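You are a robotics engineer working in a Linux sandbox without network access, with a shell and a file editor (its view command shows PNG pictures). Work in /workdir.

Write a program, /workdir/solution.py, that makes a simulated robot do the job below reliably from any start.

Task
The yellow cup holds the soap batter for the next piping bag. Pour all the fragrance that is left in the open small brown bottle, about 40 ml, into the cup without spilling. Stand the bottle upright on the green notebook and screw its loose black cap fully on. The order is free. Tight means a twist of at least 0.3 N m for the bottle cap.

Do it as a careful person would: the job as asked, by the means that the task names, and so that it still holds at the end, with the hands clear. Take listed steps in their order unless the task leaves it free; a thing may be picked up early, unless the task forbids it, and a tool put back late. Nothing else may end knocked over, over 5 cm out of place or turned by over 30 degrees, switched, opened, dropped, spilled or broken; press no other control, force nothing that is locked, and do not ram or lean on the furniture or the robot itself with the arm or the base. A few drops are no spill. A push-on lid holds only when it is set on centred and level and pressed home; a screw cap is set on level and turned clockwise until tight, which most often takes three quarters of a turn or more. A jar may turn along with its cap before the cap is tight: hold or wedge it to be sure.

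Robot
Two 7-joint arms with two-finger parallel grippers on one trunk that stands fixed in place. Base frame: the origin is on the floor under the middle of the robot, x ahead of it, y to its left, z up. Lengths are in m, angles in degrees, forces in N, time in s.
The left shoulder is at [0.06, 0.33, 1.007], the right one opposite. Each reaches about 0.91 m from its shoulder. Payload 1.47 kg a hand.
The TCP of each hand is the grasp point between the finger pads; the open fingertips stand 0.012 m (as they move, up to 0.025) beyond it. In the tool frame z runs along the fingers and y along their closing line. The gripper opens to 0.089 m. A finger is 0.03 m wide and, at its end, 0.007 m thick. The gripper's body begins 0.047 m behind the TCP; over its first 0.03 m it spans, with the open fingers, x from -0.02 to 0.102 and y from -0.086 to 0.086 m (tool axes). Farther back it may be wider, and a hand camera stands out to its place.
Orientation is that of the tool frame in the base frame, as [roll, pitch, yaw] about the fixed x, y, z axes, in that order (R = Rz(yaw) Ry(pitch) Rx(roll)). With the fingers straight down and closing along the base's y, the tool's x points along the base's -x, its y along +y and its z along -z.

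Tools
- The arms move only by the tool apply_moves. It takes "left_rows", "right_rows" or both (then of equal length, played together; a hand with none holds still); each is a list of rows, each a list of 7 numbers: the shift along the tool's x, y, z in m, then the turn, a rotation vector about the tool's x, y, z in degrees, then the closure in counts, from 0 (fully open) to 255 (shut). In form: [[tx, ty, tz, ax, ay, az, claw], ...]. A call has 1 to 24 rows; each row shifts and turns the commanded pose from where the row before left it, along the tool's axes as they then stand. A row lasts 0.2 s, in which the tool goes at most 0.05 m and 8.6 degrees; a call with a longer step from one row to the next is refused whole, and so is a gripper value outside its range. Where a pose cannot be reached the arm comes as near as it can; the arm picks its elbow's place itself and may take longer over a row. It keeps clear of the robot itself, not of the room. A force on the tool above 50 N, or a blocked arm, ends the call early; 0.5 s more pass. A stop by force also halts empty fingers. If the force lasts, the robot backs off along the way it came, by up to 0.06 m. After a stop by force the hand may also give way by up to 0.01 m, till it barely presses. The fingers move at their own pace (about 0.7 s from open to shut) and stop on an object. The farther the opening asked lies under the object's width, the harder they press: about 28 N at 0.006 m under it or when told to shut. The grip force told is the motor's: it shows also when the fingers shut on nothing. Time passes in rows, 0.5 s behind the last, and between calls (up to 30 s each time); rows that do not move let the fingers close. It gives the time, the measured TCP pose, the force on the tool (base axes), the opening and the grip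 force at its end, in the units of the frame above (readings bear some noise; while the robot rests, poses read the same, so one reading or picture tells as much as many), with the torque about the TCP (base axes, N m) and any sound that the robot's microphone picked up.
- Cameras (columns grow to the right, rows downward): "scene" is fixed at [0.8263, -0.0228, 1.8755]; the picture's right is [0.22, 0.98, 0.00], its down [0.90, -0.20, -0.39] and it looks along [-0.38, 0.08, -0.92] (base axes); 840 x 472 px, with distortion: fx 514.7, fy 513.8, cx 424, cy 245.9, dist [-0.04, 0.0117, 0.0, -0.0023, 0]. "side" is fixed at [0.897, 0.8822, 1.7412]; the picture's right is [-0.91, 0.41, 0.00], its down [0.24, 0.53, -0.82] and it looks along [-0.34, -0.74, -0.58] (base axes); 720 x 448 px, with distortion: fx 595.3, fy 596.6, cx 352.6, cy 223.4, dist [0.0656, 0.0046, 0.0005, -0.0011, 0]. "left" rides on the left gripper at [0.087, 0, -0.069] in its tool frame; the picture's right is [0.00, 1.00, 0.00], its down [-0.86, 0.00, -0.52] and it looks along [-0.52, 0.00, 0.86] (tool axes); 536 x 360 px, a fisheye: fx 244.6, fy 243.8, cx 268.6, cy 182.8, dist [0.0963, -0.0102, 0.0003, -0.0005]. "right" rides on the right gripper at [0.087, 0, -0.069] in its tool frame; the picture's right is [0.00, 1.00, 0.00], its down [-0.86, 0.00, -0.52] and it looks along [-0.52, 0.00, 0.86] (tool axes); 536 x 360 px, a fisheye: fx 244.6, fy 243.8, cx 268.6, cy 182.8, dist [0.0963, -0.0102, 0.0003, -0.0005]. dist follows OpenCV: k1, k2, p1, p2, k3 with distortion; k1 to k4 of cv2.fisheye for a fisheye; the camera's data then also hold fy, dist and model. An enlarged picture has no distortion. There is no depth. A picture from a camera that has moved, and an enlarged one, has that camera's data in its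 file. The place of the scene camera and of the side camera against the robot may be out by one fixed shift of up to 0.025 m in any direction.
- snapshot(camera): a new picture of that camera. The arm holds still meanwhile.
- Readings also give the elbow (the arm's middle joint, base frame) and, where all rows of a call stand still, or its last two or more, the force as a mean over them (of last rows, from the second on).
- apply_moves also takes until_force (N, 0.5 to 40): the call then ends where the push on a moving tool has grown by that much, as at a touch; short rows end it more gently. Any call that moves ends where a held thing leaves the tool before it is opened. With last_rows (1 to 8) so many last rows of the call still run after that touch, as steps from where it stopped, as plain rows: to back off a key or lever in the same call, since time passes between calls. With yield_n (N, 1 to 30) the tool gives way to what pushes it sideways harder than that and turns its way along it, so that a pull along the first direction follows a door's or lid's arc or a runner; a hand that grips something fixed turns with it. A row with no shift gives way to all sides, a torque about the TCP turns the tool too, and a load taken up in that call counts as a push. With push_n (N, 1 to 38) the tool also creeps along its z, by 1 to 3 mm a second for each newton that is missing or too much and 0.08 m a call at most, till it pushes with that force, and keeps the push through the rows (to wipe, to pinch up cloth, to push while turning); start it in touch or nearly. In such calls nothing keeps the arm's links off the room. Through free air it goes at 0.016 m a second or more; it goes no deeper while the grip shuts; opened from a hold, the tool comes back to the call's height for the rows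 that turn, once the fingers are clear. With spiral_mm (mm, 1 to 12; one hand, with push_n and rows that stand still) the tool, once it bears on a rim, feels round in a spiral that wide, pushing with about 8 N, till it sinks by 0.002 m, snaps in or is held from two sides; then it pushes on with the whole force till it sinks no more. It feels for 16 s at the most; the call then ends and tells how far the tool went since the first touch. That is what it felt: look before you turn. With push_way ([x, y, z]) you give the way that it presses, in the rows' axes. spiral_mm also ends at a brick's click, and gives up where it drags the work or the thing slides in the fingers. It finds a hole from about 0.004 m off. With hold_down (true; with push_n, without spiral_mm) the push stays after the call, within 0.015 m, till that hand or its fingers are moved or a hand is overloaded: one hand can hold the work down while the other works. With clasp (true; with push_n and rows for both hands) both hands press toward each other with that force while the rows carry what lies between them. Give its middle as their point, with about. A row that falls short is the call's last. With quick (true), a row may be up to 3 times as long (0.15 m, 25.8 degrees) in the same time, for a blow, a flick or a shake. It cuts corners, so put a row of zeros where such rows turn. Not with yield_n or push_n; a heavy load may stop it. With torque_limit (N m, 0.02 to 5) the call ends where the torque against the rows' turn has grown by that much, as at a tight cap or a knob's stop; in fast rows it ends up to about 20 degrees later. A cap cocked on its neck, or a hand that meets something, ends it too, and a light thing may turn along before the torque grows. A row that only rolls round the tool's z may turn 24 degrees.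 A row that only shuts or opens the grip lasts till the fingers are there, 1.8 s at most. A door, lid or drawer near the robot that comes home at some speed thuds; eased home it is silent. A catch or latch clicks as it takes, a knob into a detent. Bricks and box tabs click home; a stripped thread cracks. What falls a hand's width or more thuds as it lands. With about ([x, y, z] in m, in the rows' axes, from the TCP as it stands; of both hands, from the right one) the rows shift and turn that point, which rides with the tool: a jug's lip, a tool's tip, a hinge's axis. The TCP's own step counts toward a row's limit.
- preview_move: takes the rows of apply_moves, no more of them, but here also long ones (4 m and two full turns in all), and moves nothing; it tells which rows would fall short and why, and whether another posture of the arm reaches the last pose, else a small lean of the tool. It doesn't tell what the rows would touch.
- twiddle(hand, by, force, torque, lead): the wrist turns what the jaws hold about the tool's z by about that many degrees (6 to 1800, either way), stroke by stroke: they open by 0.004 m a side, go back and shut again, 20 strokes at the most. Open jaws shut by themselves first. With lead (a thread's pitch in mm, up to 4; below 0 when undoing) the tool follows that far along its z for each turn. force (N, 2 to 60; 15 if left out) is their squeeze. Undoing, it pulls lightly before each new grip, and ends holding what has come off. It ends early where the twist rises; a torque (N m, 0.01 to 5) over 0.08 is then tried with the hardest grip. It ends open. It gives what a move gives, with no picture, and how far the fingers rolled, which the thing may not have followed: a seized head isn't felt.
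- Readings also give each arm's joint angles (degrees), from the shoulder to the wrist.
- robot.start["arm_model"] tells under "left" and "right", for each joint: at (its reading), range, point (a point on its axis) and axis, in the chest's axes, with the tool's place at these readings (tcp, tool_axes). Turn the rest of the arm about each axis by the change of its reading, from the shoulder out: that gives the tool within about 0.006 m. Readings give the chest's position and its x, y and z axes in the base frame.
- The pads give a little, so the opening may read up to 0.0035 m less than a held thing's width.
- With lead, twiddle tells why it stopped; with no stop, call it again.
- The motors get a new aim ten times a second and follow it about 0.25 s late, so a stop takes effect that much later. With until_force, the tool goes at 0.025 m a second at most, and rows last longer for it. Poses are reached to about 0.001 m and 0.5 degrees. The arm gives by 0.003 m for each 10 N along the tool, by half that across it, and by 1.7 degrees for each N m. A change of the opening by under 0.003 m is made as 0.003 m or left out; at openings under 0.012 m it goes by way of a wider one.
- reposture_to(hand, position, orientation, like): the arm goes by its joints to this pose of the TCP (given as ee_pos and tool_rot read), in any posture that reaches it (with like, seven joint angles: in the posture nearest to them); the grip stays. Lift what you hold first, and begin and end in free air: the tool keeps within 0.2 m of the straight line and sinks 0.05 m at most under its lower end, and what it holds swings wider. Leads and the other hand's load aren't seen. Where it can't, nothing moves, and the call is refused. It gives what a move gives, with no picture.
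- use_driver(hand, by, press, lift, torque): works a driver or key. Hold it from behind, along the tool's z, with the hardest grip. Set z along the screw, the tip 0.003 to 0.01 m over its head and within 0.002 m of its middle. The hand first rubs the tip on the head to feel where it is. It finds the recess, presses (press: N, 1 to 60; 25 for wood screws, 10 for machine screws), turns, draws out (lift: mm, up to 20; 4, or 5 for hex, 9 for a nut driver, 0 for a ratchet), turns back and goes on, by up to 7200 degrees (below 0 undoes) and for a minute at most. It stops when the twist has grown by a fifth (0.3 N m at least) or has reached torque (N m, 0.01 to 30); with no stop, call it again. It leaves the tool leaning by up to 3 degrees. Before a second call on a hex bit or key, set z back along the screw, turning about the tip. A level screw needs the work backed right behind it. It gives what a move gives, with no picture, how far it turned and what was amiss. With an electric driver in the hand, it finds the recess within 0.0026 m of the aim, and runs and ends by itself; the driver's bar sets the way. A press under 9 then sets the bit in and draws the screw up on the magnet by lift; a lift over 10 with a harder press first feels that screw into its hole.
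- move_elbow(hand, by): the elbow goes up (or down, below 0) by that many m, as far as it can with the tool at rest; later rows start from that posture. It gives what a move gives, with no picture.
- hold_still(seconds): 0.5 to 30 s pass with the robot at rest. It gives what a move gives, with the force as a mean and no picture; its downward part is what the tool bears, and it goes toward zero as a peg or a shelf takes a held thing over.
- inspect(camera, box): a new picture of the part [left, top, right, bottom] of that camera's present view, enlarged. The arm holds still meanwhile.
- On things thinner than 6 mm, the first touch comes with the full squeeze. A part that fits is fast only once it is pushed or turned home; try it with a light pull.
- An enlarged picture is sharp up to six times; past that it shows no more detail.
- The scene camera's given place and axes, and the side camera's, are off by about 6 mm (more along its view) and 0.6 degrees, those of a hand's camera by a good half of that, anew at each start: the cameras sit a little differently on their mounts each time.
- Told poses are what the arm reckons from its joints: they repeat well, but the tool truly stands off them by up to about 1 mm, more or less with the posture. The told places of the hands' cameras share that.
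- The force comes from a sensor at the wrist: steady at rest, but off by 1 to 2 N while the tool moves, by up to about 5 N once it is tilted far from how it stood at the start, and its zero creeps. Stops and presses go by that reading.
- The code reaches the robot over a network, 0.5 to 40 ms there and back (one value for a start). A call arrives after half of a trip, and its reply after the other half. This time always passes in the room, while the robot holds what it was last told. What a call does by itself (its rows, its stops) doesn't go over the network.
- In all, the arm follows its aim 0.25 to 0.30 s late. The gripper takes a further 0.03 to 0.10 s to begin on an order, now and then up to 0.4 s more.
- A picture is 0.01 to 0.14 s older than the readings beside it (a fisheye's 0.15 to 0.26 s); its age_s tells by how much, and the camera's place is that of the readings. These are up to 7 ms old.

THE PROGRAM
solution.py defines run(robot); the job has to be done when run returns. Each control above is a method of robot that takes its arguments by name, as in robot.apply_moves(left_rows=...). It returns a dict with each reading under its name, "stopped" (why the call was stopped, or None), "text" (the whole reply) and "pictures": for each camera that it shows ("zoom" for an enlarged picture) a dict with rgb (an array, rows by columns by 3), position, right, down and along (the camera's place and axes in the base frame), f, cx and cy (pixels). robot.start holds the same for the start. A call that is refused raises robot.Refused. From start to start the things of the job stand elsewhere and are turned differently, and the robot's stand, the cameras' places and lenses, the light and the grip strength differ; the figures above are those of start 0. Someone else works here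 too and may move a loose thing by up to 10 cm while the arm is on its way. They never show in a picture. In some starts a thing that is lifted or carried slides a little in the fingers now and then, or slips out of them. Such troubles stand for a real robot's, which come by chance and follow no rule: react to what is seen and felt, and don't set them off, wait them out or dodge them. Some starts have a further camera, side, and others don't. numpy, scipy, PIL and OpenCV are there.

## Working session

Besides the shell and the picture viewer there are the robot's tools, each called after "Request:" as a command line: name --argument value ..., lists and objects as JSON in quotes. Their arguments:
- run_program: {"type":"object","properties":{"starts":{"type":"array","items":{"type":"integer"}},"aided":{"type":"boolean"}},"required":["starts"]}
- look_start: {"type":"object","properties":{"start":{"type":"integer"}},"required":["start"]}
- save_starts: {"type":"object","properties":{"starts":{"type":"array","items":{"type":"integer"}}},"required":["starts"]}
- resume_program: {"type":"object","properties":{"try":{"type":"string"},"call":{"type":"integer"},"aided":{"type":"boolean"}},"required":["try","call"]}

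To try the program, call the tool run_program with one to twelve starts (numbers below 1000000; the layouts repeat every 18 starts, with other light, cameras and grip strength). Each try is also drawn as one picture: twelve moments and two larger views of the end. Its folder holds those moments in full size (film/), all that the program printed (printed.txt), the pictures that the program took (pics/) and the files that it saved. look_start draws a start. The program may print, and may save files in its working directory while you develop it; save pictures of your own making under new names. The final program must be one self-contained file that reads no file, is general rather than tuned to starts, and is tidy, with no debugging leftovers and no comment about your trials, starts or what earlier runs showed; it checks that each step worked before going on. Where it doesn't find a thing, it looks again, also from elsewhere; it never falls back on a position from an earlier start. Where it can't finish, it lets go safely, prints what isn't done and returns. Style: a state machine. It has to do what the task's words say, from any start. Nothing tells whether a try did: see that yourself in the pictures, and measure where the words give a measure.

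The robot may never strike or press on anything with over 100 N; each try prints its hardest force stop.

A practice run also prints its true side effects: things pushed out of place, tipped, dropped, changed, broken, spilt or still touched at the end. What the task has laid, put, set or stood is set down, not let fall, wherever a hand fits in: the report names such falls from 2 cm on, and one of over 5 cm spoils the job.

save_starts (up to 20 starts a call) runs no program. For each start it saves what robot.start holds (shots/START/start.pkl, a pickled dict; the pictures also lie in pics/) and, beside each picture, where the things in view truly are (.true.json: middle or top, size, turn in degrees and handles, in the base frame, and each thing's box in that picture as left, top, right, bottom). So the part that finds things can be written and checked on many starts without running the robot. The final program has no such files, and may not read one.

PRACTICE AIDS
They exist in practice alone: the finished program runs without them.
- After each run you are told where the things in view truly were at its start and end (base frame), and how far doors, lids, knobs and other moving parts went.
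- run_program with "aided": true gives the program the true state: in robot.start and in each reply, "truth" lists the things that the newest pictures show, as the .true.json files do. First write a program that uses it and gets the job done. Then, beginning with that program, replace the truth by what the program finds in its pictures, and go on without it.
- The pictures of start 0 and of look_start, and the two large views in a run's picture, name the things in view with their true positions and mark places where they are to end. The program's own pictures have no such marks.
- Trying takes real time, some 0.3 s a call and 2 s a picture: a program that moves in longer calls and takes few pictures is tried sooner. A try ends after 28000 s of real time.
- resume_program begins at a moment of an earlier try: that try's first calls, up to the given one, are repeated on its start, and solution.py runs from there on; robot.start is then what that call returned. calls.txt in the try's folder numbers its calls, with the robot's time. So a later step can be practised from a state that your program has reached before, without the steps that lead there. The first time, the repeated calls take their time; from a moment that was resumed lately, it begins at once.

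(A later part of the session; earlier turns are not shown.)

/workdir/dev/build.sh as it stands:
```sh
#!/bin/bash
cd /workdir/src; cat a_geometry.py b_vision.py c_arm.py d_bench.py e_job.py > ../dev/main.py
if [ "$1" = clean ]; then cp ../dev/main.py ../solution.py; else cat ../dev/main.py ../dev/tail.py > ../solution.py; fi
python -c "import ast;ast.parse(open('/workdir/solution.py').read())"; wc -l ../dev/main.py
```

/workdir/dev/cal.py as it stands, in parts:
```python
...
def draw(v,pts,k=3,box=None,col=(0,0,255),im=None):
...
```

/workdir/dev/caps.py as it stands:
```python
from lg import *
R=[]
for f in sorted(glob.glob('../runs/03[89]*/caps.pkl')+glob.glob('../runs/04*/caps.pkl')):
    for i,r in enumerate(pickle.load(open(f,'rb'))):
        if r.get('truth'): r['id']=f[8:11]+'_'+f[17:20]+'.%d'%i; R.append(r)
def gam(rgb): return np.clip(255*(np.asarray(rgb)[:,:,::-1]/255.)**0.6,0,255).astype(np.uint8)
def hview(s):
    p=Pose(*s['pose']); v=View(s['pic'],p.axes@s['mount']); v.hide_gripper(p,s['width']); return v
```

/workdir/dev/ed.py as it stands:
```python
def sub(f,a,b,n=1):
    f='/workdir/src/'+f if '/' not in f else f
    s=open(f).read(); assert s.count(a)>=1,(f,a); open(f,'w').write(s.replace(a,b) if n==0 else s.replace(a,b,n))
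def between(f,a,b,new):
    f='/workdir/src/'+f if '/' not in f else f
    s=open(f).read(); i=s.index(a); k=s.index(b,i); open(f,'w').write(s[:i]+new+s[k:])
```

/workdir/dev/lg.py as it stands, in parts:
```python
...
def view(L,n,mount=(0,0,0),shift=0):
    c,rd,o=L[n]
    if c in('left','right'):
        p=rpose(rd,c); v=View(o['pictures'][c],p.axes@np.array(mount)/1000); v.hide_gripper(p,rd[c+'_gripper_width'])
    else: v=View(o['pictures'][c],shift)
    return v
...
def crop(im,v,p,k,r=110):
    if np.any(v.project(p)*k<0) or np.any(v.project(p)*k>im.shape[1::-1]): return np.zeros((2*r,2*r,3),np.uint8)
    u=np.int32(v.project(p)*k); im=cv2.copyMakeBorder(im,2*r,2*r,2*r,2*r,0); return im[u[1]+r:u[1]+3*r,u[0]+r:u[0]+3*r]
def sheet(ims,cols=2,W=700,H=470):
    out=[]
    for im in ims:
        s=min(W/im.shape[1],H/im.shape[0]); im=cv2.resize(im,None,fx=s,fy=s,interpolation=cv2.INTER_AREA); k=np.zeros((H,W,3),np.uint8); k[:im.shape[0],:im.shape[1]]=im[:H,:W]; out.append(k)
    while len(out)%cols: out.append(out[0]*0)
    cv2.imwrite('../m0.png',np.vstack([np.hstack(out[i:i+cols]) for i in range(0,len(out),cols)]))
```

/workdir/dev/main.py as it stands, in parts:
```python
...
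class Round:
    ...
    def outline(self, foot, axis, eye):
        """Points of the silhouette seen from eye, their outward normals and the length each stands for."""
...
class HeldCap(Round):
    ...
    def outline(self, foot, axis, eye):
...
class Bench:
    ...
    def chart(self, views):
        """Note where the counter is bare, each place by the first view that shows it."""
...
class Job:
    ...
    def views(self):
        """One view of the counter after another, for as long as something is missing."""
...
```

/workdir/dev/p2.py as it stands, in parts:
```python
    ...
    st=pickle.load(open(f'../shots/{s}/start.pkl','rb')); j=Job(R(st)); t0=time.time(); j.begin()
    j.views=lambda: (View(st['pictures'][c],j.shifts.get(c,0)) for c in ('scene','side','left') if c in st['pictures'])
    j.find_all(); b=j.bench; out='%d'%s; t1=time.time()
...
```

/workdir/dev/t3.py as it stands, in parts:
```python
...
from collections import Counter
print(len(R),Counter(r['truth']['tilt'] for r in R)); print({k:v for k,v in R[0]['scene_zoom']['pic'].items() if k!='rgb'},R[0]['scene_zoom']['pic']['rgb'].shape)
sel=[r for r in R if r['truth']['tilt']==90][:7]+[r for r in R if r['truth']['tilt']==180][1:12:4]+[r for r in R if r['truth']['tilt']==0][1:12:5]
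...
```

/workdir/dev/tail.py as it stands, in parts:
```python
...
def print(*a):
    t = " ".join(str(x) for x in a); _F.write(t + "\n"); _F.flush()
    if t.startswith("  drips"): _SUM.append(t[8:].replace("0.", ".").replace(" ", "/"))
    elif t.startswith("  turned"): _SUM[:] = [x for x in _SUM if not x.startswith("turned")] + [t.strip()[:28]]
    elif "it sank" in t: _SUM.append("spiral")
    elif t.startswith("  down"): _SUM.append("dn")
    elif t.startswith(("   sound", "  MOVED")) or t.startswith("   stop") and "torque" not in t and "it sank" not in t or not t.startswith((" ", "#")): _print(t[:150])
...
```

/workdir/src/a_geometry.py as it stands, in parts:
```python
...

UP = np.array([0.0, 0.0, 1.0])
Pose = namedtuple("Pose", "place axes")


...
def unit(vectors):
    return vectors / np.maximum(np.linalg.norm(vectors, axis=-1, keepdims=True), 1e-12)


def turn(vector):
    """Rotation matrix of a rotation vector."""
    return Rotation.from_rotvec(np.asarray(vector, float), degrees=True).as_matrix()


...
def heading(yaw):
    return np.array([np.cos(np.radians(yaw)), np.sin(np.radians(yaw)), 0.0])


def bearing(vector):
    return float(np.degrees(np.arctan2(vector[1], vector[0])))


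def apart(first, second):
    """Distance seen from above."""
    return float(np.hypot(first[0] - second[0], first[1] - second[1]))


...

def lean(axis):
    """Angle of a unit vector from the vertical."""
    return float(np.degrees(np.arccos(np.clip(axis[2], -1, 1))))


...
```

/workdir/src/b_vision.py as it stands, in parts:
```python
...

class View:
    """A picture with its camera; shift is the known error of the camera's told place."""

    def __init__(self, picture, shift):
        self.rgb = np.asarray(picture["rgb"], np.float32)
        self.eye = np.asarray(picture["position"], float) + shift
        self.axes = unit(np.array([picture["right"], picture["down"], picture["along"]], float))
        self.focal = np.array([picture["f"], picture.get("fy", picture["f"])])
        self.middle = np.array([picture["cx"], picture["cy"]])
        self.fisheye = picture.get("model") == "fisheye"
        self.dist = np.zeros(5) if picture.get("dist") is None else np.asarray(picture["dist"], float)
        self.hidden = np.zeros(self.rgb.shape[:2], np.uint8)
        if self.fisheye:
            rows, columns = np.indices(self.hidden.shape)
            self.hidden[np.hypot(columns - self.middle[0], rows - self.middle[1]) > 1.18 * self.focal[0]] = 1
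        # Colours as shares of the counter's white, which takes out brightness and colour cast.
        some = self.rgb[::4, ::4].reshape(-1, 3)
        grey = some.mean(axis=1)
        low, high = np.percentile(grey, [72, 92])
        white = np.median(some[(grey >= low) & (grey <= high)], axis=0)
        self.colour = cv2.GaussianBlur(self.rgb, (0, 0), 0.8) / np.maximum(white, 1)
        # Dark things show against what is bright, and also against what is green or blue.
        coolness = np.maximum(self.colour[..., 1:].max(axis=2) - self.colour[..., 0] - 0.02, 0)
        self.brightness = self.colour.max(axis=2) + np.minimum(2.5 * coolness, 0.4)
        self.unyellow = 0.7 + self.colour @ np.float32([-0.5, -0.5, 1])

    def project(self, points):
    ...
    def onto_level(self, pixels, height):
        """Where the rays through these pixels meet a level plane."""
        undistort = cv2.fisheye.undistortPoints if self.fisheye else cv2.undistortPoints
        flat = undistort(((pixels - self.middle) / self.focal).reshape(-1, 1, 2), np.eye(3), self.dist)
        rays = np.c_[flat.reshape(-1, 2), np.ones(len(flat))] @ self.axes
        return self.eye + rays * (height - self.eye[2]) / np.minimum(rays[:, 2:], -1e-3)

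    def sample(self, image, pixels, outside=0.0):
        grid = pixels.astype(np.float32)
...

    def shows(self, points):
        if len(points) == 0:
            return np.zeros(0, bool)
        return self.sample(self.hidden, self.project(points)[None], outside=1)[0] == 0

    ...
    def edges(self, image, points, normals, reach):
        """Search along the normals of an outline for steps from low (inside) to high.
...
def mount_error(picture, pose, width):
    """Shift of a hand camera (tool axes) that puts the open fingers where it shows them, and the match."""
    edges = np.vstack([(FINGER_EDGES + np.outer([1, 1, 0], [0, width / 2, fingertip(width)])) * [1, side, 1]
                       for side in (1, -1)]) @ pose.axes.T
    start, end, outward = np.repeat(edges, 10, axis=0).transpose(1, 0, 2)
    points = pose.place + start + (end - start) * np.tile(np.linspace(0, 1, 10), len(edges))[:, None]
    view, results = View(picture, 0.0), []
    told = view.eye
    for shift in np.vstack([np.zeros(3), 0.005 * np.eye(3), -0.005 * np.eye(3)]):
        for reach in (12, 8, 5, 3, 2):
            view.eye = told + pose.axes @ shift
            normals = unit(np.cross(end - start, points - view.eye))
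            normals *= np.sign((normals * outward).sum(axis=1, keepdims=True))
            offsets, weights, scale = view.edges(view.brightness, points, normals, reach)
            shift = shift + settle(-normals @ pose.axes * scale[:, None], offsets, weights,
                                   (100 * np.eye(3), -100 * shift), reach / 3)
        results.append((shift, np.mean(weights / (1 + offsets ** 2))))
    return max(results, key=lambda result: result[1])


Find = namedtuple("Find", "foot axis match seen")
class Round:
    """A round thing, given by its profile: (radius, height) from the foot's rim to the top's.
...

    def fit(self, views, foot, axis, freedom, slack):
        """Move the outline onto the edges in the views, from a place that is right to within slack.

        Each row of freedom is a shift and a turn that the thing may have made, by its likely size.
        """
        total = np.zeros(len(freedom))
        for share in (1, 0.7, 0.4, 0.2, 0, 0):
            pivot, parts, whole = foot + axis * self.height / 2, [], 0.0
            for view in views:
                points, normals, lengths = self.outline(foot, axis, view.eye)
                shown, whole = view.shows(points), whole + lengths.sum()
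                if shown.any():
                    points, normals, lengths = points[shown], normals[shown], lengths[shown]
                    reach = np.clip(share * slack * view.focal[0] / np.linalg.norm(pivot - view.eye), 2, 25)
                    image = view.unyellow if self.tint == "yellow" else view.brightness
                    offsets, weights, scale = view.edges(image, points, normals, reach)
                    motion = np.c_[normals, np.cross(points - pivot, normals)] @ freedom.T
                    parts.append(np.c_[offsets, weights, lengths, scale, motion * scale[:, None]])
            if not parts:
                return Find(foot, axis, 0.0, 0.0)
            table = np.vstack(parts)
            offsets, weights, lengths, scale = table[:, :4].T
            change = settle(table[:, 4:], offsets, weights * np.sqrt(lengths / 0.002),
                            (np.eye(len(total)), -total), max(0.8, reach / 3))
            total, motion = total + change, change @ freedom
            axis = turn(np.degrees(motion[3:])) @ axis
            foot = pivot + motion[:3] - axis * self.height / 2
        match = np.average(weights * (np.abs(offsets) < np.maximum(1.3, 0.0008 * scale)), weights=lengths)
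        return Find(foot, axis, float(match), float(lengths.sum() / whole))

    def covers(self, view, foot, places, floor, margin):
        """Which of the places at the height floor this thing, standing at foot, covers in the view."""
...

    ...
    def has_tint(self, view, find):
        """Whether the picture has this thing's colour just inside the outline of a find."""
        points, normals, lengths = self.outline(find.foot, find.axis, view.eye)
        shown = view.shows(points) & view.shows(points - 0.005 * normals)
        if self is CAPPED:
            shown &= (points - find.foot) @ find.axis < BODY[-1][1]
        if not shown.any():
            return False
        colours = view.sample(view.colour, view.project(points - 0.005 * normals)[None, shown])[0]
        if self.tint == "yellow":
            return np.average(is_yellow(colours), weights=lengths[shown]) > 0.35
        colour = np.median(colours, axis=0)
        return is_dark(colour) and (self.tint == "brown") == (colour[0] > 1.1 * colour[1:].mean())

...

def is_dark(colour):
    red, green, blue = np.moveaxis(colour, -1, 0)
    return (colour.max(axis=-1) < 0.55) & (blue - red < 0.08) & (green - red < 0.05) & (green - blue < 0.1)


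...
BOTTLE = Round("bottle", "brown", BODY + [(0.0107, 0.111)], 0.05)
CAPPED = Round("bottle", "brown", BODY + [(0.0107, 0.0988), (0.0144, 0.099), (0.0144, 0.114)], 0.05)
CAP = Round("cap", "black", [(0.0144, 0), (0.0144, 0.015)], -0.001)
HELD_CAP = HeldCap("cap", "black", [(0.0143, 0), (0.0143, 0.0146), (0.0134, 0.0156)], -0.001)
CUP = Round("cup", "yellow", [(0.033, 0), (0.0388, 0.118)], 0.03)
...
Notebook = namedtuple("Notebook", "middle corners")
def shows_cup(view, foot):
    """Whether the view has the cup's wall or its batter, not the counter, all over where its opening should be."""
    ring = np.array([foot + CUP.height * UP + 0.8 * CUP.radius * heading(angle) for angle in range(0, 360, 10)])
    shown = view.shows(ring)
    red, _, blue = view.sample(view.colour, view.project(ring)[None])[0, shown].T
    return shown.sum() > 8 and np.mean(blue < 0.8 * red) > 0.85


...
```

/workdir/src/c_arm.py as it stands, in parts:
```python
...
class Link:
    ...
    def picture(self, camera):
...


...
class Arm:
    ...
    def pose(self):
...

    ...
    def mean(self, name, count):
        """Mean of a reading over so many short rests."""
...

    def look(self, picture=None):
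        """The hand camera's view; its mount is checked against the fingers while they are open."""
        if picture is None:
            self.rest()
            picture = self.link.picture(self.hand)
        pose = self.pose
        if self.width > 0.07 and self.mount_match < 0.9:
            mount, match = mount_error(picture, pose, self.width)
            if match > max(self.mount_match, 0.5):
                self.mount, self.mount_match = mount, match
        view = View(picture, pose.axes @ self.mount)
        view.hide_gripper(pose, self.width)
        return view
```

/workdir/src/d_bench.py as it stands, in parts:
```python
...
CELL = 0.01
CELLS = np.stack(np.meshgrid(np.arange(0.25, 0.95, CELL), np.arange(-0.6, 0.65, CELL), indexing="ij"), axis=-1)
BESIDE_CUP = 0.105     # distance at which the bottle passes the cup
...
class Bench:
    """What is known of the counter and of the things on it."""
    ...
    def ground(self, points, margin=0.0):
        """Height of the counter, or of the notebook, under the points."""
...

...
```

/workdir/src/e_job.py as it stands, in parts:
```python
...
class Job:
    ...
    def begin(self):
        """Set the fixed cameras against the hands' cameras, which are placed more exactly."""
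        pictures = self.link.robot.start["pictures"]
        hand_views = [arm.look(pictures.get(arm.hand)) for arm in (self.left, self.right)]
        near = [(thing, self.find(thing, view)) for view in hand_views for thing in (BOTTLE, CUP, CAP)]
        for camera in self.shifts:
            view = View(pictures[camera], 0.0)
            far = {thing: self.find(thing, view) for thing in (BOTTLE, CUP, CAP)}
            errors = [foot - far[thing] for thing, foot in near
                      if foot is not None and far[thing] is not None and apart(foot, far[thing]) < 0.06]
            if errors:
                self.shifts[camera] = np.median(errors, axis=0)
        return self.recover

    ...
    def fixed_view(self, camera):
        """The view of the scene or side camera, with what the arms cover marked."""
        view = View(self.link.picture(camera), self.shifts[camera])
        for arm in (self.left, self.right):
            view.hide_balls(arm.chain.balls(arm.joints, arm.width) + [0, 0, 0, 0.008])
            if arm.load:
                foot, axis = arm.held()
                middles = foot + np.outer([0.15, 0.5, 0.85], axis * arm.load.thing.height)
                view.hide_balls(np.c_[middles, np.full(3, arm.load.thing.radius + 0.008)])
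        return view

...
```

```bash
cd /workdir/dev; python - <<'EOF'
from ed import *
f='b_vision.py'
sub(f,'''    """A picture with its camera; shift is the known error of the camera's told place."""

    def __init__(self, picture, shift):
        self.rgb = np.asarray(picture["rgb"], np.float32)
''','''    """A picture with its camera; shift is the known error of the camera's told place."""

    def __init__(self, camera, picture, shift, white=None):
        self.camera, self.shift = camera, shift
        self.rgb = np.asarray(picture["rgb"], np.float32)
''')
sub(f,'''        some = self.rgb[::4, ::4].reshape(-1, 3)
        grey = some.mean(axis=1)
        low, high = np.percentile(grey, [72, 92])
        white = np.median(some[(grey >= low) & (grey <= high)], axis=0)
        self.colour = cv2.GaussianBlur(self.rgb, (0, 0), 0.8) / np.maximum(white, 1)
''','''        self.white = white_of(self.rgb) if white is None else white
        self.colour = cv2.GaussianBlur(self.rgb, (0, 0), 0.8) / self.white
''')
sub(f,'''class View:''','''def white_of(rgb):
    """The colour of the counter: that of the bright part of a picture, less its highlights."""
    some = rgb[::4, ::4].reshape(-1, 3)
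    grey = some.mean(axis=1)
    low, high = np.percentile(grey, [72, 92])
    return np.maximum(np.median(some[(grey >= low) & (grey <= high)], axis=0), 1)


class View:''')
sub(f,'''    def shows(self, points):''','''    def box_round(self, point, times):
        """The part of the picture, so many times smaller than the whole, that has the point in its middle."""
        size = np.array(self.hidden.shape[::-1])
        corner = np.clip(self.project(point) - size / times / 2, 0, size - size / times)
        return np.r_[corner, corner + size / times].astype(int).tolist()

    def shows(self, points):''')
sub(f,"view, results = View(picture, 0.0), []",'view, results = View(None, picture, 0.0), []')
sub(f,'''                    image = view.unyellow if self.tint == "yellow" else view.brightness
                    offsets, weights, scale = view.edges(image, points, normals, reach)
''','''                    offsets, weights, scale = view.edges(self.contrast(view), points, normals, reach)
''')
sub(f,'''    def fit(self, views''','''    def contrast(self, view):
        """The view as an image that is low on this thing and high round it."""
        return view.unyellow if self.tint == "yellow" else view.brightness

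    def fit(self, views''')
sub(f,'''def is_dark(colour):''','''class LooseCap(Round):
    """The cap as it may lie after a fall. Its axis points from its opening to its top."""

    def contrast(self, view):
        return np.maximum(view.brightness, 0.3)    # its inside is darker still than its rim

    def middle_height(self, axis):
        return self.radius * np.hypot(*axis[:2]) + self.height / 2 * abs(axis[2])

    def spots(self, view, floor):
        """Places with a dark patch of the cap's size and a bright ring round it, the clearest first."""
        points = np.stack(np.meshgrid(*[np.arange(*span, 0.003) for span in WORK], floor + 0.014), axis=-1)[:, :, 0]
        pixels = view.project(points)
        dark = is_dark(view.sample(view.colour, pixels)) & (view.sample(view.hidden, pixels, outside=1) == 0)
        radii = 0.003 * np.hypot(*np.mgrid[-10:11, -10:11])
        patch, ring = (cv2.filter2D(dark.astype(np.float32), -1, shape / shape.sum())
                       for shape in (radii < 0.008, np.abs(radii - 0.025) < 0.003))
        score = ndimage.gaussian_filter(patch * (1 - ring), 1)
        peaks = (score == ndimage.maximum_filter(score, 9)) & (score > 0.35)
        return points[peaks][np.argsort(-score[peaks])]

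    def lying(self, view, middle, bench, likely):
        """The cap with its middle about there, as a find whose foot is the ground under it; or None."""
        axes = [likely, UP] + [turn(tilt * heading(yaw)) @ UP
                               for tilt, step in ((90, 22.5), (35, 30)) for yaw in np.arange(0, 8 * step, step) * 1.5]
        return None


def is_dark(colour):''')
sub('c_arm.py',"View(picture, pose.axes @ self.mount)","View(self.hand, picture, pose.axes @ self.mount)")
sub('e_job.py',"View(pictures[camera], 0.0)","View(camera, pictures[camera], 0.0)")
sub('e_job.py',"View(self.link.picture(camera), self.shifts[camera])","View(camera, self.link.picture(camera), self.shifts[camera])")
between(f,"    def lying(self","def is_dark",'''    def lying(self, view, middle, ground, likely):
        """The cap about that middle, in any attitude; the find's foot is the place on the ground under it.

        Where the view shows neither of its faces well, the axis is given the sense of likely.
        """
        across = unit(np.cross(view.axes[:2], middle - view.eye))
        freedom = np.block([[0.02 * across, np.zeros((2, 3))], [np.zeros((3, 3)), 0.5 * np.eye(3)]])
        attitudes = [(0, 0)] + [(90, yaw) for yaw in range(0, 180, 30)] + [(35, yaw) for yaw in range(0, 360, 60)]
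        finds = []
        for tilt, yaw in attitudes:
            axis, place = turn(tilt * heading(yaw)) @ UP, middle
            for slack in (0.008, 0.003):
                place = self.rested(view, place, axis, ground)
                find = self.fit([view], place - axis * self.height / 2, axis, freedom, slack)
                axis, place = find.axis, find.foot + find.axis * self.height / 2
            # It lies on a face or on its side unless it leans on something.
            askew = min(abs(lean(axis) - tilt) for tilt in (0, 90, 180))
            finds.append((find.match - 0.08 * min(askew / 20, 1), find._replace(foot=place)))
        find = max(finds, key=lambda pair: pair[0])[1]
        if find.match < 0.7 or find.seen < 0.5 or not is_dark(view.colour_at(find.foot)):
            return None
        axis = find.axis * np.sign(find.axis @ (view.eye - find.foot))
        if axis @ unit(view.eye - find.foot) < 0.25:
            axis = axis if axis @ likely > 0 else -axis
        elif self.is_opening(view, find.foot + axis * self.height / 2, axis):
            axis = -axis
        axis = UP * np.sign(axis[2]) if abs(axis[2]) > 0.97 else axis
        return find._replace(foot=self.rested(view, find.foot, axis, ground) - self.middle_height(axis) * UP, axis=axis)

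    def rested(self, view, middle, axis, ground):
        """The middle, moved along its line of sight till the cap rests on the ground."""
        for _ in range(2):
            lowest = middle - self.radius * unit(UP - axis[2] * axis) * (0.25 < abs(axis[2]) < 0.97)
            middle = view.onto_level(view.project(middle), ground(lowest) + self.middle_height(axis))[0]
        return middle

    def is_opening(self, view, middle, axis):
        """Whether that face is darker within than along its rim."""
        first = unit(np.cross(axis, view.axes[0]))
        spokes = Rotation.from_rotvec(np.outer(np.arange(0, 360, 15), axis), degrees=True).apply(first)
        within, rim = (view.colour_at(middle + radius * spokes).mean(axis=1) for radius in (0.009, 0.0128))
        self.ratio = np.percentile(within / rim, 25)
        return self.ratio < 0.6


''')
sub(f,'''    def box_round(''','''    def colour_at(self, points):
        return self.sample(self.colour, self.project(points).reshape(1, -1, 2)).reshape(points.shape)

    def box_round(''')
sub(f,'CAP = Round("cap", "black"','CAP = LooseCap("cap", "black"')
sub('a_geometry.py','UP = np.array([0.0, 0.0, 1.0])\n','UP = np.array([0.0, 0.0, 1.0])\nWORK = ((0.25, 0.95), (-0.6, 0.65))    # the span of x and of y in which things are looked for\n')
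sub('d_bench.py','np.meshgrid(np.arange(0.25, 0.95, CELL), np.arange(-0.6, 0.65, CELL), indexing="ij")','np.meshgrid(*[np.arange(*span, CELL) for span in WORK], indexing="ij")')
EOF
./build.sh; sed -i "s/View(o\['pictures'\]\[c\]/View(c,o['pictures'][c]/g" lg.py; sed -i "s/View(s\['pic'\]/View('right',s['pic']/" caps.py; sed -i "s/View(st\['pictures'\]\[c\]/View(c,st['pictures'][c]/" p1.py p2.py
cat > t4.py <<'EOF'
from caps import *
import time
bad=0
for r in R:
    b=Bench(); b.notebook=Notebook(*r['notebook']); t=r['truth']; c=np.array(t['centre']); s='%s %3d'%(r['id'],t['tilt']); flag=False
    for cam in ('scene','side'):
        if cam not in r: s+=' |'+' '*32; continue
        v=View(cam,r[cam]['pic'],r['shifts'][cam]); sp=CAP.spots(v,.9); d=[apart(p,c) for p in sp]; k=int(np.argmin(d))
        pic=dict(r[cam+'_zoom']['pic']); 
        pic['rgb']=cv2.resize(np.asarray(pic['rgb']),None,fx=2/3,fy=2/3,interpolation=cv2.INTER_AREA); pic['f']*=2/3; pic['cx']=(pic['cx']+.5)*2/3-.5; pic['cy']=(pic['cy']+.5)*2/3-.5
        z=View(cam,pic,r['shifts'][cam],v.white); CAP.ratio=9; t0=time.time()
        f=CAP.lying(z,sp[k],b.ground,UP) if d[k]<0.04 else None
        s+=' |%d/%d '%(k,len(sp))+('%3.0f %4.0f m%.2f r%.2f e%2.0f'%(lean(f.axis),bearing(f.axis),f.match,CAP.ratio,apart(f.foot,c)*1000) if f else 'None d%.0f'%(d[k]*1000)); flag|=f is None or abs(lean(f.axis)-t['tilt'])>12 or f.match<.85 or .45<CAP.ratio<.8
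    for h in r['hand'][:2]:
        CAP.ratio=9; f=CAP.lying(hview(h),c+[.004,-.003,0],b.ground,UP)
        s+=' |'+('%3.0f %4.0f m%.2f r%.2f e%.1f'%(lean(f.axis),bearing(f.axis),f.match,CAP.ratio,apart(f.foot,c)*1000) if f else 'None'); flag|=f is None or abs(lean(f.axis)-t['tilt'])>12 or f.match<.85 or .45<CAP.ratio<.8
    if flag or t['tilt']==90: print(s)
print(time.time()-t0)
EOF
python t4.py
```

```text
1534 ../dev/main.py
038_124.1   0 |0/60   0    0 m1.00 r0.96 e 9 |0/235  84  -30 m1.00 r1.00 e11 |  0    0 m1.00 r0.92 e0.9 |  0    0 m1.00 r0.96 e1.0
038_124.2   0 |0/61   0    0 m1.00 r0.93 e11 |0/231  82  -25 m0.91 r0.96 e12 |  0    0 m1.00 r0.96 e2.3 |  0    0 m1.00 r0.99 e2.1
038_124.3   0 |0/61   0    0 m1.00 r0.96 e11 |0/213  84  -26 m0.96 r0.99 e11 |  0    0 m1.00 r0.90 e1.4 |  0    0 m1.00 r0.91 e0.6
038_124.5 180 |0/67 180 -180 m1.00 r0.33 e 9 |0/238  89  -32 m0.93 r0.88 e11 |180 -180 m1.00 r0.09 e2.1 |180 -180 m1.00 r0.06 e1.4
039_125.0   0 |0/100   0    0 m1.00 r0.95 e 1 |0/142  78   70 m1.00 r0.90 e 5 |  0    0 m1.00 r0.70 e2.3 | 17  -75 m0.96 r0.83 e2.5
039_126.2 180 |0/150 180 -180 m1.00 r0.14 e 1 |0/177  88  -53 m0.93 r0.94 e11 |180 -180 m1.00 r0.10 e2.6 |180 -180 m0.98 r0.05 e2.3
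039_126.5 180 |0/135 180 -180 m1.00 r0.08 e 3 |0/175  73  -43 m0.98 r1.00 e12 |180 -180 m1.00 r0.07 e2.1 |180 -180 m1.00 r0.05 e2.8
039_126.6 180 |0/138 180 -180 m1.00 r0.10 e 2 |0/178  80  -50 m0.99 r0.96 e12 |180 -180 m1.00 r0.10 e1.0 |180 -180 m1.00 r0.05 e1.5
039_128.0   0 |0/123   0    0 m0.94 r0.93 e 1 |0/142   0    0 m1.00 r0.95 e 1 |  0    0 m1.00 r0.76 e4.2 |  0    0 m1.00 r0.85 e1.3
039_128.1 180 |0/116 180 -180 m1.00 r0.18 e 4 |0/136 165  -50 m0.99 r0.07 e 6 |180 -180 m1.00 r0.06 e1.7 |180 -180 m1.00 r0.03 e1.7
039_129.0   0 |0/211   0    0 m1.00 r0.95 e 5 |0/153   0    0 m1.00 r0.92 e 2 | 34   22 m1.00 r0.66 e2.3 |  0    0 m1.00 r0.79 e2.7
039_129.2   0 |1/175  56   39 m0.78 r0.89 e10 |0/147  75  -46 m0.96 r1.00 e 4 | 59  -58 m0.85 r0.88 e6.4 |None
039_129.3  90 |14/193  41   21 m0.75 r0.61 e19 |27/148 None d210 | 84 -108 m0.81 r9.00 e3.5 | 86   71 m0.78 r9.00 e2.7
039_130.0   0 |0/98   0    0 m0.89 r0.95 e 2 |0/246  88  -51 m1.00 r0.84 e10 |  0    0 m1.00 r0.80 e3.3 |  0    0 m1.00 r0.95 e2.6
039_131.0   0 |0/92   0    0 m0.91 r0.97 e 3 |0/70  81   89 m1.00 r0.97 e 9 |  0    0 m1.00 r0.87 e3.1 |  0    0 m1.00 r0.94 e2.9
039_132.0   0 |0/111   0    0 m1.00 r0.95 e 5 |0/71  20 -112 m0.89 r1.01 e13 |  0    0 m1.00 r0.79 e3.1 |  0    0 m1.00 r0.86 e2.5
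039_132.1  90 |1/122  87  176 m1.00 r9.00 e 5 |0/65  87  178 m0.81 r0.74 e13 | 93  177 m1.00 r0.25 e3.8 | 92  177 m1.00 r0.11 e3.1
039_132.2  90 |1/125  87  133 m1.00 r9.00 e 6 |0/63  87  -49 m0.83 r9.00 e13 | 88  -46 m1.00 r9.00 e3.0 | 91  134 m1.00 r0.26 e2.5
039_132.3 180 |0/135 180 -180 m1.00 r0.29 e 5 |0/69  82 -122 m0.84 r0.96 e14 |145  176 m0.99 r0.29 e3.9 |180 -180 m1.00 r0.05 e3.0
039_132.4 180 |0/118 180 -180 m1.00 r0.23 e 6 |0/67  77 -133 m0.99 r0.98 e16 |180 -180 m1.00 r0.08 e3.5 |180 -180 m1.00 r0.03 e3.5
039_132.5 180 |0/141 180 -180 m0.99 r0.20 e 6 |0/68  73 -136 m0.98 r0.97 e17 |180 -180 m0.99 r0.07 e3.1 |180 -180 m1.00 r0.01 e2.6
040_133.0   0 |0/87   0    0 m1.00 r0.94 e 3 |0/80   0    0 m1.00 r0.95 e 2 |  0    0 m1.00 r0.75 e3.7 | 21  -51 m0.92 r0.86 e4.7
040_133.1 180 |0/94 180 -180 m0.88 r0.10 e 8 |1/81 180 -180 m0.92 r0.13 e 2 |180 -180 m0.87 r0.12 e0.2 |180 -180 m0.83 r0.05 e0.9
040_133.2  90 |0/103  67 -130 m0.98 r9.00 e 6 |0/83  93   57 m1.00 r0.28 e 3 | 92   56 m1.00 r0.48 e1.5 | 91   55 m1.00 r0.18 e1.0
040_133.4  90 |0/91  88   27 m0.89 r9.00 e 6 |1/84  87 -152 m1.00 r9.00 e 2 | 89 -153 m1.00 r9.00 e0.7 | 91   26 m1.00 r0.22 e0.2
040_134.0   0 |0/114   0    0 m0.97 r0.95 e 6 |0/102  97  -50 m1.00 r0.88 e18 |  0    0 m1.00 r0.72 e3.8 |  0    0 m1.00 r0.73 e1.3
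040_134.1  90 |0/115  94 -139 m0.87 r0.28 e10 |0/106  88   38 m0.82 r9.00 e14 | 92 -139 m1.00 r0.29 e1.1 | 91 -139 m1.00 r0.15 e0.5
040_134.2 180 |0/115  73   77 m0.99 r0.90 e 9 |0/108 180 -180 m0.94 r0.07 e17 |180 -180 m1.00 r0.08 e2.4 |180 -180 m1.00 r0.05 e1.9
040_134.3 180 |0/118  65   78 m1.00 r1.17 e 8 |0/106 180 -180 m0.93 r0.08 e15 |180 -180 m1.00 r0.09 e4.3 |180 -180 m1.00 r0.05 e4.4
040_134.4  90 |1/123  93  -74 m0.80 r0.21 e10 |0/108  76  -10 m0.95 r0.94 e15 | 93  -73 m0.99 r0.31 e1.2 | 92  -73 m0.99 r0.13 e0.7
040_134.5 180 |0/114  73   80 m1.00 r0.90 e10 |0/113 180 -180 m0.85 r0.09 e18 |180 -180 m1.00 r0.11 e4.1 |180 -180 m0.96 r0.06 e4.4
040_134.6  90 |0/115  94 -117 m0.88 r0.57 e11 |1/107  87 -115 m0.83 r9.00 e15 | 92   64 m1.00 r0.41 e4.1 | 92   63 m1.00 r0.12 e4.0
040_135.0   0 |0/151   0    0 m0.98 r0.96 e 4 |0/272  87  -61 m1.00 r0.97 e 8 |  0    0 m1.00 r0.75 e2.1 |  0    0 m0.99 r0.74 e1.5
040_135.1  90 |0/157  87  100 m0.75 r9.00 e 8 |0/264  94  100 m0.91 r0.11 e 6 | 87  100 m0.96 r0.93 e1.1 | 88  100 m0.93 r0.94 e1.0
040_136.0   0 |0/96   0    0 m0.98 r0.93 e 2 |0/235  93  -55 m1.00 r0.89 e14 |  0    0 m1.00 r0.82 e0.6 |  0    0 m1.00 r0.98 e0.5
040_136.1  90 |0/76  94 -125 m0.98 r0.40 e 3 |0/234  88 -122 m0.82 r9.00 e 9 | 87   56 m0.98 r9.00 e3.0 | 92 -124 m1.00 r0.22 e2.6
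040_137.0   0 |0/100   0    0 m0.97 r0.96 e 1 |0/92  64 -103 m1.00 r0.97 e 7 |  0    0 m1.00 r0.78 e2.9 |  0    0 m1.00 r0.85 e2.6
040_137.1  90 |0/121  87  108 m1.00 r0.95 e 3 |0/89  87  -72 m1.00 r9.00 e 4 | 92  108 m1.00 r0.41 e1.6 | 92  108 m1.00 r0.09 e1.4
040_137.3  90 |0/161  89  -20 m0.87 r9.00 e 1 |1/127  86  160 m0.87 r9.00 e 3 | 88  -21 m1.00 r0.70 e2.9 | 92  158 m1.00 r0.57 e2.5
040_137.4   0 |0/163   0    0 m0.94 r0.97 e 2 |0/129  15   73 m1.00 r0.95 e 4 |  0    0 m1.00 r0.80 e2.3 |  0    0 m1.00 r0.80 e2.5
040_138.0   0 |0/192   0    0 m0.96 r0.98 e 2 |0/90  84  -40 m1.00 r0.91 e10 |  0    0 m1.00 r0.78 e2.8 |  0    0 m1.00 r0.79 e1.2
040_139.0   0 |0/138   0    0 m0.99 r0.96 e 3 |0/121  94  -83 m1.00 r0.86 e14 |  0    0 m1.00 r0.78 e1.5 |  0    0 m1.00 r0.86 e2.2
040_139.1  90 |0/137  90  126 m0.97 r9.00 e 5 |0/115  95  124 m0.97 r0.12 e13 | 92  126 m1.00 r0.39 e0.7 | 92  126 m1.00 r0.13 e0.7
040_140.0   0 |0/238   0    0 m0.97 r0.96 e 3 |0/149   0    0 m1.00 r0.98 e 3 | 35  -63 m1.00 r0.73 e2.4 |  0    0 m1.00 r0.84 e3.1
040_140.1  90 |0/241  87  106 m0.93 r0.96 e 9 |4/135  84  109 m0.74 r0.85 e 7 | 91  107 m1.00 r0.14 e1.7 | 91  107 m1.00 r0.05 e2.0
0.48911571502685547
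```

```bash
cd /workdir/dev; python - <<'EOF'
from ed import *
f='b_vision.py'
between(f,"    def spots(self","def is_dark",'''    def spots(self, view, floor):
        """Places with a dark patch of the cap's size and a bright ring round it, the clearest first."""
        points = np.stack(np.meshgrid(*[np.arange(*span, 0.003) for span in WORK], floor + 0.014), axis=-1)[:, :, 0]
        pixels = view.project(points)
        dark = is_dark(view.sample(view.colour, pixels)) & (view.sample(view.hidden, pixels, outside=1) == 0)
        radii = 0.003 * np.hypot(*np.mgrid[-10:11, -10:11])
        patch, ring = (cv2.filter2D(dark.astype(np.float32), -1, shape / shape.sum())
                       for shape in (radii < 0.008, np.abs(radii - 0.025) < 0.003))
        score = ndimage.gaussian_filter(patch * (1 - ring), 1)
        peaks = (score == ndimage.maximum_filter(score, 11)) & (score > 0.45)
        return points[peaks][np.argsort(-score[peaks])]

    def lying(self, views, middle, ground, likely):
        """The cap about that middle, in any attitude, or None; the find's foot is the ground under its middle.

        Where the last view shows neither of its faces well, the axis is given the sense of likely.
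        """
        view, finds = views[-1], []
        across = unit(np.cross(view.axes[:2], middle - view.eye))
        shifts = np.vstack([0.02 * across, 0.002 * unit(middle - view.eye)])
        freedom = np.block([[shifts, np.zeros((3, 3))], [np.zeros((3, 3)), 0.5 * np.eye(3)]])
        for tilt, yaw in self.ATTITUDES:
            axis, place = turn(tilt * heading(yaw)) @ UP, middle
            for slack in (0.008, 0.003):
                foot = self.rested(view, place, axis, ground) - axis * self.height / 2
                find = self.fit(views, foot, axis, freedom, slack)
                axis, place = find.axis, find.foot + find.axis * self.height / 2
            askew = min(abs(lean(axis) - level) for level in (0, 90, 180))    # it would have to lean on something
            finds.append((find.match - 0.08 * min(askew / 20, 1), find._replace(foot=place)))
        middle, axis, match, seen = max(finds, key=lambda pair: pair[0])[1]
        if match < 0.75 or seen < 0.5 or not is_dark(view.colour_at(middle)):
            return None
        facing = axis @ unit(view.eye - middle)
        if abs(facing) < 0.25:
            axis = np.copysign(1, axis @ likely) * axis
        else:
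            axis = np.sign(facing) * axis
            axis = -axis if self.is_opening(view, middle + axis * self.height / 2, axis) else axis
        axis = UP * np.sign(axis[2]) if abs(axis[2]) > 0.96 else axis
        return Find(self.rested(view, middle, axis, ground) - self.middle_height(axis) * UP, axis, match, seen)

    def rested(self, view, middle, axis, ground):
        """The middle, moved along its line of sight till the cap rests on the ground."""
        for _ in range(2):
            lowest = middle - self.radius * unit(UP - axis[2] * axis) * (0.25 < abs(axis[2]) < 0.96)
            middle = view.onto_level(view.project(middle), ground(lowest) + self.middle_height(axis))[0]
        return middle

    def is_opening(self, view, middle, axis):
        """Whether that face is darker within than along its rim."""
        spokes = circle(np.zeros(3), axis, 1.0)
        within, rim = (view.colour_at(middle + radius * spokes).mean(axis=1) for radius in (0.008, 0.0128))
        self.ratio = np.percentile(within, 25) / np.median(rim); self.abs = np.percentile(within, 25)
        return self.ratio < 0.55


''')
sub(f,'''to its top."""

    def contrast''','''to its top."""

    ATTITUDES = [(0, 0)] + [(90, yaw) for yaw in range(0, 180, 30)] + [(35, yaw) for yaw in range(0, 360, 60)]

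    def contrast''')
sub('a_geometry.py','def lean(axis):','''def circle(middle, axis, radius):
    """Points all round a circle."""
    first = unit(np.cross(axis, np.eye(3)[np.argmin(np.abs(axis))]))
    return middle + radius * Rotation.from_rotvec(np.outer(np.arange(0, 360, 10), axis), degrees=True).apply(first)


def lean(axis):''')
sub(f,'''    ring = np.array([foot + CUP.height * UP + 0.8 * CUP.radius * heading(angle) for angle in range(0, 360, 10)])
    shown = view.shows(ring)
    red, _, blue = view.sample(view.colour, view.project(ring)[None])[0, shown].T
''','''    ring = circle(foot + CUP.height * UP, UP, 0.8 * CUP.radius)
    shown = view.shows(ring)
    red, _, blue = view.colour_at(ring)[shown].T
''')
sub(f,"colours = view.sample(view.colour, view.project(points - 0.005 * normals)[None, shown])[0]","colours = view.colour_at(points - 0.005 * normals)[shown]")
EOF
./build.sh; cat > t4.py <<'EOF'
from caps import *
import time
rows=[]; ranks=[]
for r in R:
    b=Bench(); b.notebook=Notebook(*r['notebook']); b.feet=dict(r['feet']); t=r['truth']; c=np.array(t['centre']); s='%s %3d'%(r['id'],t['tilt']); flag=False
    for cam in ('scene','side'):
        if cam not in r: continue
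        v=View(cam,r[cam]['pic'],r['shifts'][cam]); 
        if cam=='scene': b.chart([v])
        sp=[p for p in CAP.spots(v,.9) if p[0]>b.edge-.01 and not BOTTLE.covers(v,b.feet['bottle'],p,.914,-.004)]; d=[apart(p,c) for p in sp]; k=int(np.argmin(d)); ranks.append((k,len(sp)))
        pic=dict(r[cam+'_zoom']['pic']); 
        pic['rgb']=cv2.resize(np.asarray(pic['rgb']),None,fx=2/3,fy=2/3,interpolation=cv2.INTER_AREA); pic['f']*=2/3; pic['cx']=(pic['cx']+.5)*2/3-.5; pic['cy']=(pic['cy']+.5)*2/3-.5
        z=View(cam,pic,r['shifts'][cam],v.white)
        f=CAP.lying([z],sp[k],b.ground,UP) if d[k]<0.04 else None
        s+=' |%d/%d '%(k,len(sp))+('m%.2f'%f.match if f else 'None d%.0f'%(d[k]*1000)); flag|=f is None or f.match<.8
    CAP.ratio=CAP.abs=9; t0=time.time(); f=CAP.lying([hview(h) for h in r['hand'][:2]],c+[.006,-.004,0],b.ground,UP)
    s+=' |'+('%3.0f %4.0f m%.2f r%.2f a%.2f e%.1f'%(lean(f.axis),bearing(f.axis),f.match,CAP.ratio,CAP.abs,apart(f.foot,c)*1000) if f else 'None'); flag|=f is None or abs(lean(f.axis)-t['tilt'])>8 or f.match<.85 or .35<CAP.ratio<.8
    if f: rows.append((t['tilt'],CAP.ratio,CAP.abs,f.match))
    if flag: print(s)
rows=np.array(rows); np.set_printoptions(precision=2)
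for t in (0,90,180): q=rows[rows[:,0]==t]; print(t,q.min(0)[1:],q.max(0)[1:])
print(np.bincount([k for k,n in ranks]),max(n for k,n in ranks),time.time()-t0)
EOF
python t4.py
```

```text
1541 ../dev/main.py
038_124.0   0 |0/14 m1.00 |0/34 m0.99 |None
039_126.4 180 |0/16 m1.00 |0/23 m0.96 |142 -147 m0.87 r0.06 a0.01 e4.2
039_128.0   0 |0/18 m0.95 |0/20 m1.00 |  0    0 m0.76 r0.70 a0.16 e3.8
039_129.2   0 |0/13 m0.78 |0/20 m0.96 | 67    9 m0.76 r0.63 a0.12 e6.5
039_129.3  90 |8/14 None d6 |17/18 None d210 |None
040_133.0   0 |0/20 m1.00 |0/20 m1.00 | 22  -43 m0.76 r0.82 a0.22 e4.8
040_133.1 180 |0/18 m0.88 |1/22 m0.92 |180 -180 m0.85 r0.05 a0.01 e0.8
040_134.0   0 |0/20 m0.98 |0/18 m1.00 |None
040_134.4  90 |0/15 m0.80 |0/17 m0.94 | 93  -72 m0.99 r0.12 a0.02 e0.8
040_135.1  90 |0/19 None d5 |0/23 m0.91 | 87  100 m0.95 r0.96 a0.18 e1.0
040_137.3  90 |0/12 m0.92 |1/21 m0.87 | 89  -21 m1.00 r0.60 a0.06 e2.7
040_138.0   0 |0/15 m0.95 |0/26 m1.00 |  0    0 m0.80 r0.89 a0.20 e1.2
040_140.1  90 |0/14 m0.94 |3/27 None d7 | 92  107 m1.00 r0.05 a0.01 e1.8
0 [0.63 0.12 0.76] [1.12 0.3  1.  ]
90 [0.05 0.01 0.95] [0.96 0.18 1.  ]
180 [0.01 0.   0.85] [0.06 0.02 1.  ]
[105   6   0   1   0   0   0   0   1   0   0   0   0   0   0   0   0   1] 36 0.3031344413757324
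```

```bash
cd /workdir/dev; python - <<'EOF'
from ed import *
f='b_vision.py'
between(f,"    def lying(self","    def rested",'''    def lying(self, views, middle, ground, likely):
        """The cap about that middle, in any attitude, or None; the find's foot is the ground under its middle.

        The last view is measured; the others tell apart attitudes that look alike in it. Where it shows
        neither face well, the axis is given the sense of likely.
        """
        *others, view = views
        best, most = None, 0.7
        for tilt, yaw in self.ATTITUDES:
            find = self.resting(view, middle, turn(tilt * heading(yaw)) @ UP, ground, 0.5)
            matches = [self.resting(other, find.foot, find.axis, ground, 0.02).match for other in others]
            askew = min(abs(lean(find.axis) - level) for level in (0, 90, 180))    # it would have to lean on something
            score = np.mean([find.match, *matches]) - 0.08 * min(askew / 20, 1)
            if score > most and find.seen > 0.5 and is_dark(view.colour_at(find.foot)):
                best, most = find, score
        if best is None:
            return None
        middle, axis = best.foot, best.axis
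        facing = axis @ unit(view.eye - middle)
        if abs(facing) < 0.25:
            axis = np.copysign(1, axis @ likely) * axis
        else:
            axis = np.sign(facing) * axis
            axis = -axis if self.is_opening(view, middle + axis * self.height / 2, axis) else axis
        axis = UP * np.sign(axis[2]) if abs(axis[2]) > 0.95 else axis
        return best._replace(foot=self.grounded(view, middle, axis, ground) - self.middle_height(axis) * UP, axis=axis)

    def resting(self, view, middle, axis, ground, swivel):
        """A fit on the ground that may turn the axis by about swivel (rad); its foot is the cap's middle."""
        across = unit(np.cross(view.axes[:2], middle - view.eye))
        freedom = np.block([[0.02 * across, np.zeros((2, 3))], [np.zeros((3, 3)), swivel * np.eye(3)]])
        for slack in (0.008, 0.003):
            foot = self.grounded(view, middle, axis, ground) - axis * self.height / 2
            find = self.fit([view], foot, axis, freedom, slack)
            axis, middle = find.axis, find.foot + find.axis * self.height / 2
        return find._replace(foot=middle)

''')
sub(f,"def rested(","def grounded("); sub(f,"< 0.96)","< 0.95)")
between(f,"        self.ratio = np.percentile","\n\n\ndef is_dark",'''        self.ratio = np.percentile(within, 25) / (0.04 + 0.35 * np.median(rim)); self.abs = np.percentile(within, 25)
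        return self.ratio < 1''')
EOF
./build.sh; sed -i 's/.35<CAP.ratio<.8/.6<CAP.ratio<1.4/' t4.py; python t4.py
```

```text
1549 ../dev/main.py
039_129.2   0 |0/13 None d14 |0/20 m0.96 |None
039_129.3  90 |8/14 None d6 |17/18 None d210 | 86   71 m0.78 r9.00 a9.00 e2.7
040_133.1 180 |0/18 m0.88 |1/22 m0.92 |180 -180 m0.83 r0.09 a0.01 e0.9
040_134.4  90 |0/15 m0.80 |0/17 m0.95 | 92  -73 m0.99 r0.20 a0.02 e0.7
040_135.1  90 |0/19 m0.75 |0/23 m0.91 | 88  100 m0.93 r1.71 a0.18 e0.9
040_137.3  90 |0/12 m0.87 |1/21 m0.87 | 92  158 m1.00 r0.83 a0.06 e2.5
040_140.1  90 |0/14 m0.93 |3/27 m0.74 | 90  108 m1.00 r0.09 a0.01 e2.0
0 [1.41 0.16 0.91] [2.23 0.3  1.  ]
90 [0.09 0.01 0.78] [9. 9. 1.]
180 [0.03 0.   0.83] [0.12 0.02 1.  ]
[105   6   0   1   0   0   0   0   1   0   0   0   0   0   0   0   0   1] 36 0.3439795970916748
```

```bash
cd /workdir/dev; cat > t5.py <<'EOF'
from caps import *
ims=[]
for i in ('039_129.2','040_135.1','040_134.4','040_133.1'):
    r=[r for r in R if r['id']==i][0]; b=Bench(); b.notebook=Notebook(*r['notebook']); c=np.array(r['truth']['centre']); print(i,c,b.ground(c),r['notebook'][0]*1000)
    v=View('scene',r['scene']['pic'],r['shifts']['scene']); z=View('scene',r['scene_zoom']['pic'],r['shifts']['scene'],v.white)
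    for w,k,rr in ((z,1.5,130),(hview(r['hand'][1]),3,130)):
        f=CAP.lying([w],c,b.ground,UP) or Find(c-.008*UP,UP,0,0); m=f.foot+CAP.middle_height(f.axis)*UP
        im=draw(w,CAP.outline(m-f.axis*.0075,f.axis,w.eye)[0],k); im=crop(im,w,c,k,rr).copy(); cv2.putText(im,'%s %.2f'%(i,f.match),(3,14),0,.5,(0,255,255),1); ims.append(im)
sheet(ims,4,260,260)
EOF
python t5.py
```

```text
039_129.2 [ 0.5 -0.1  0.9] 0.9 [ 531.9 -236.4  913. ]
040_135.1 [ 0.6 -0.2  0.9] 0.913 [ 559.9 -318.5  913. ]
040_134.4 [ 0.6 -0.2  0.9] 0.913 [ 534.4 -254.6  913. ]
040_133.1 [ 0.5 -0.5  0.9] 0.9 [ 563.1 -321.   913. ]
```

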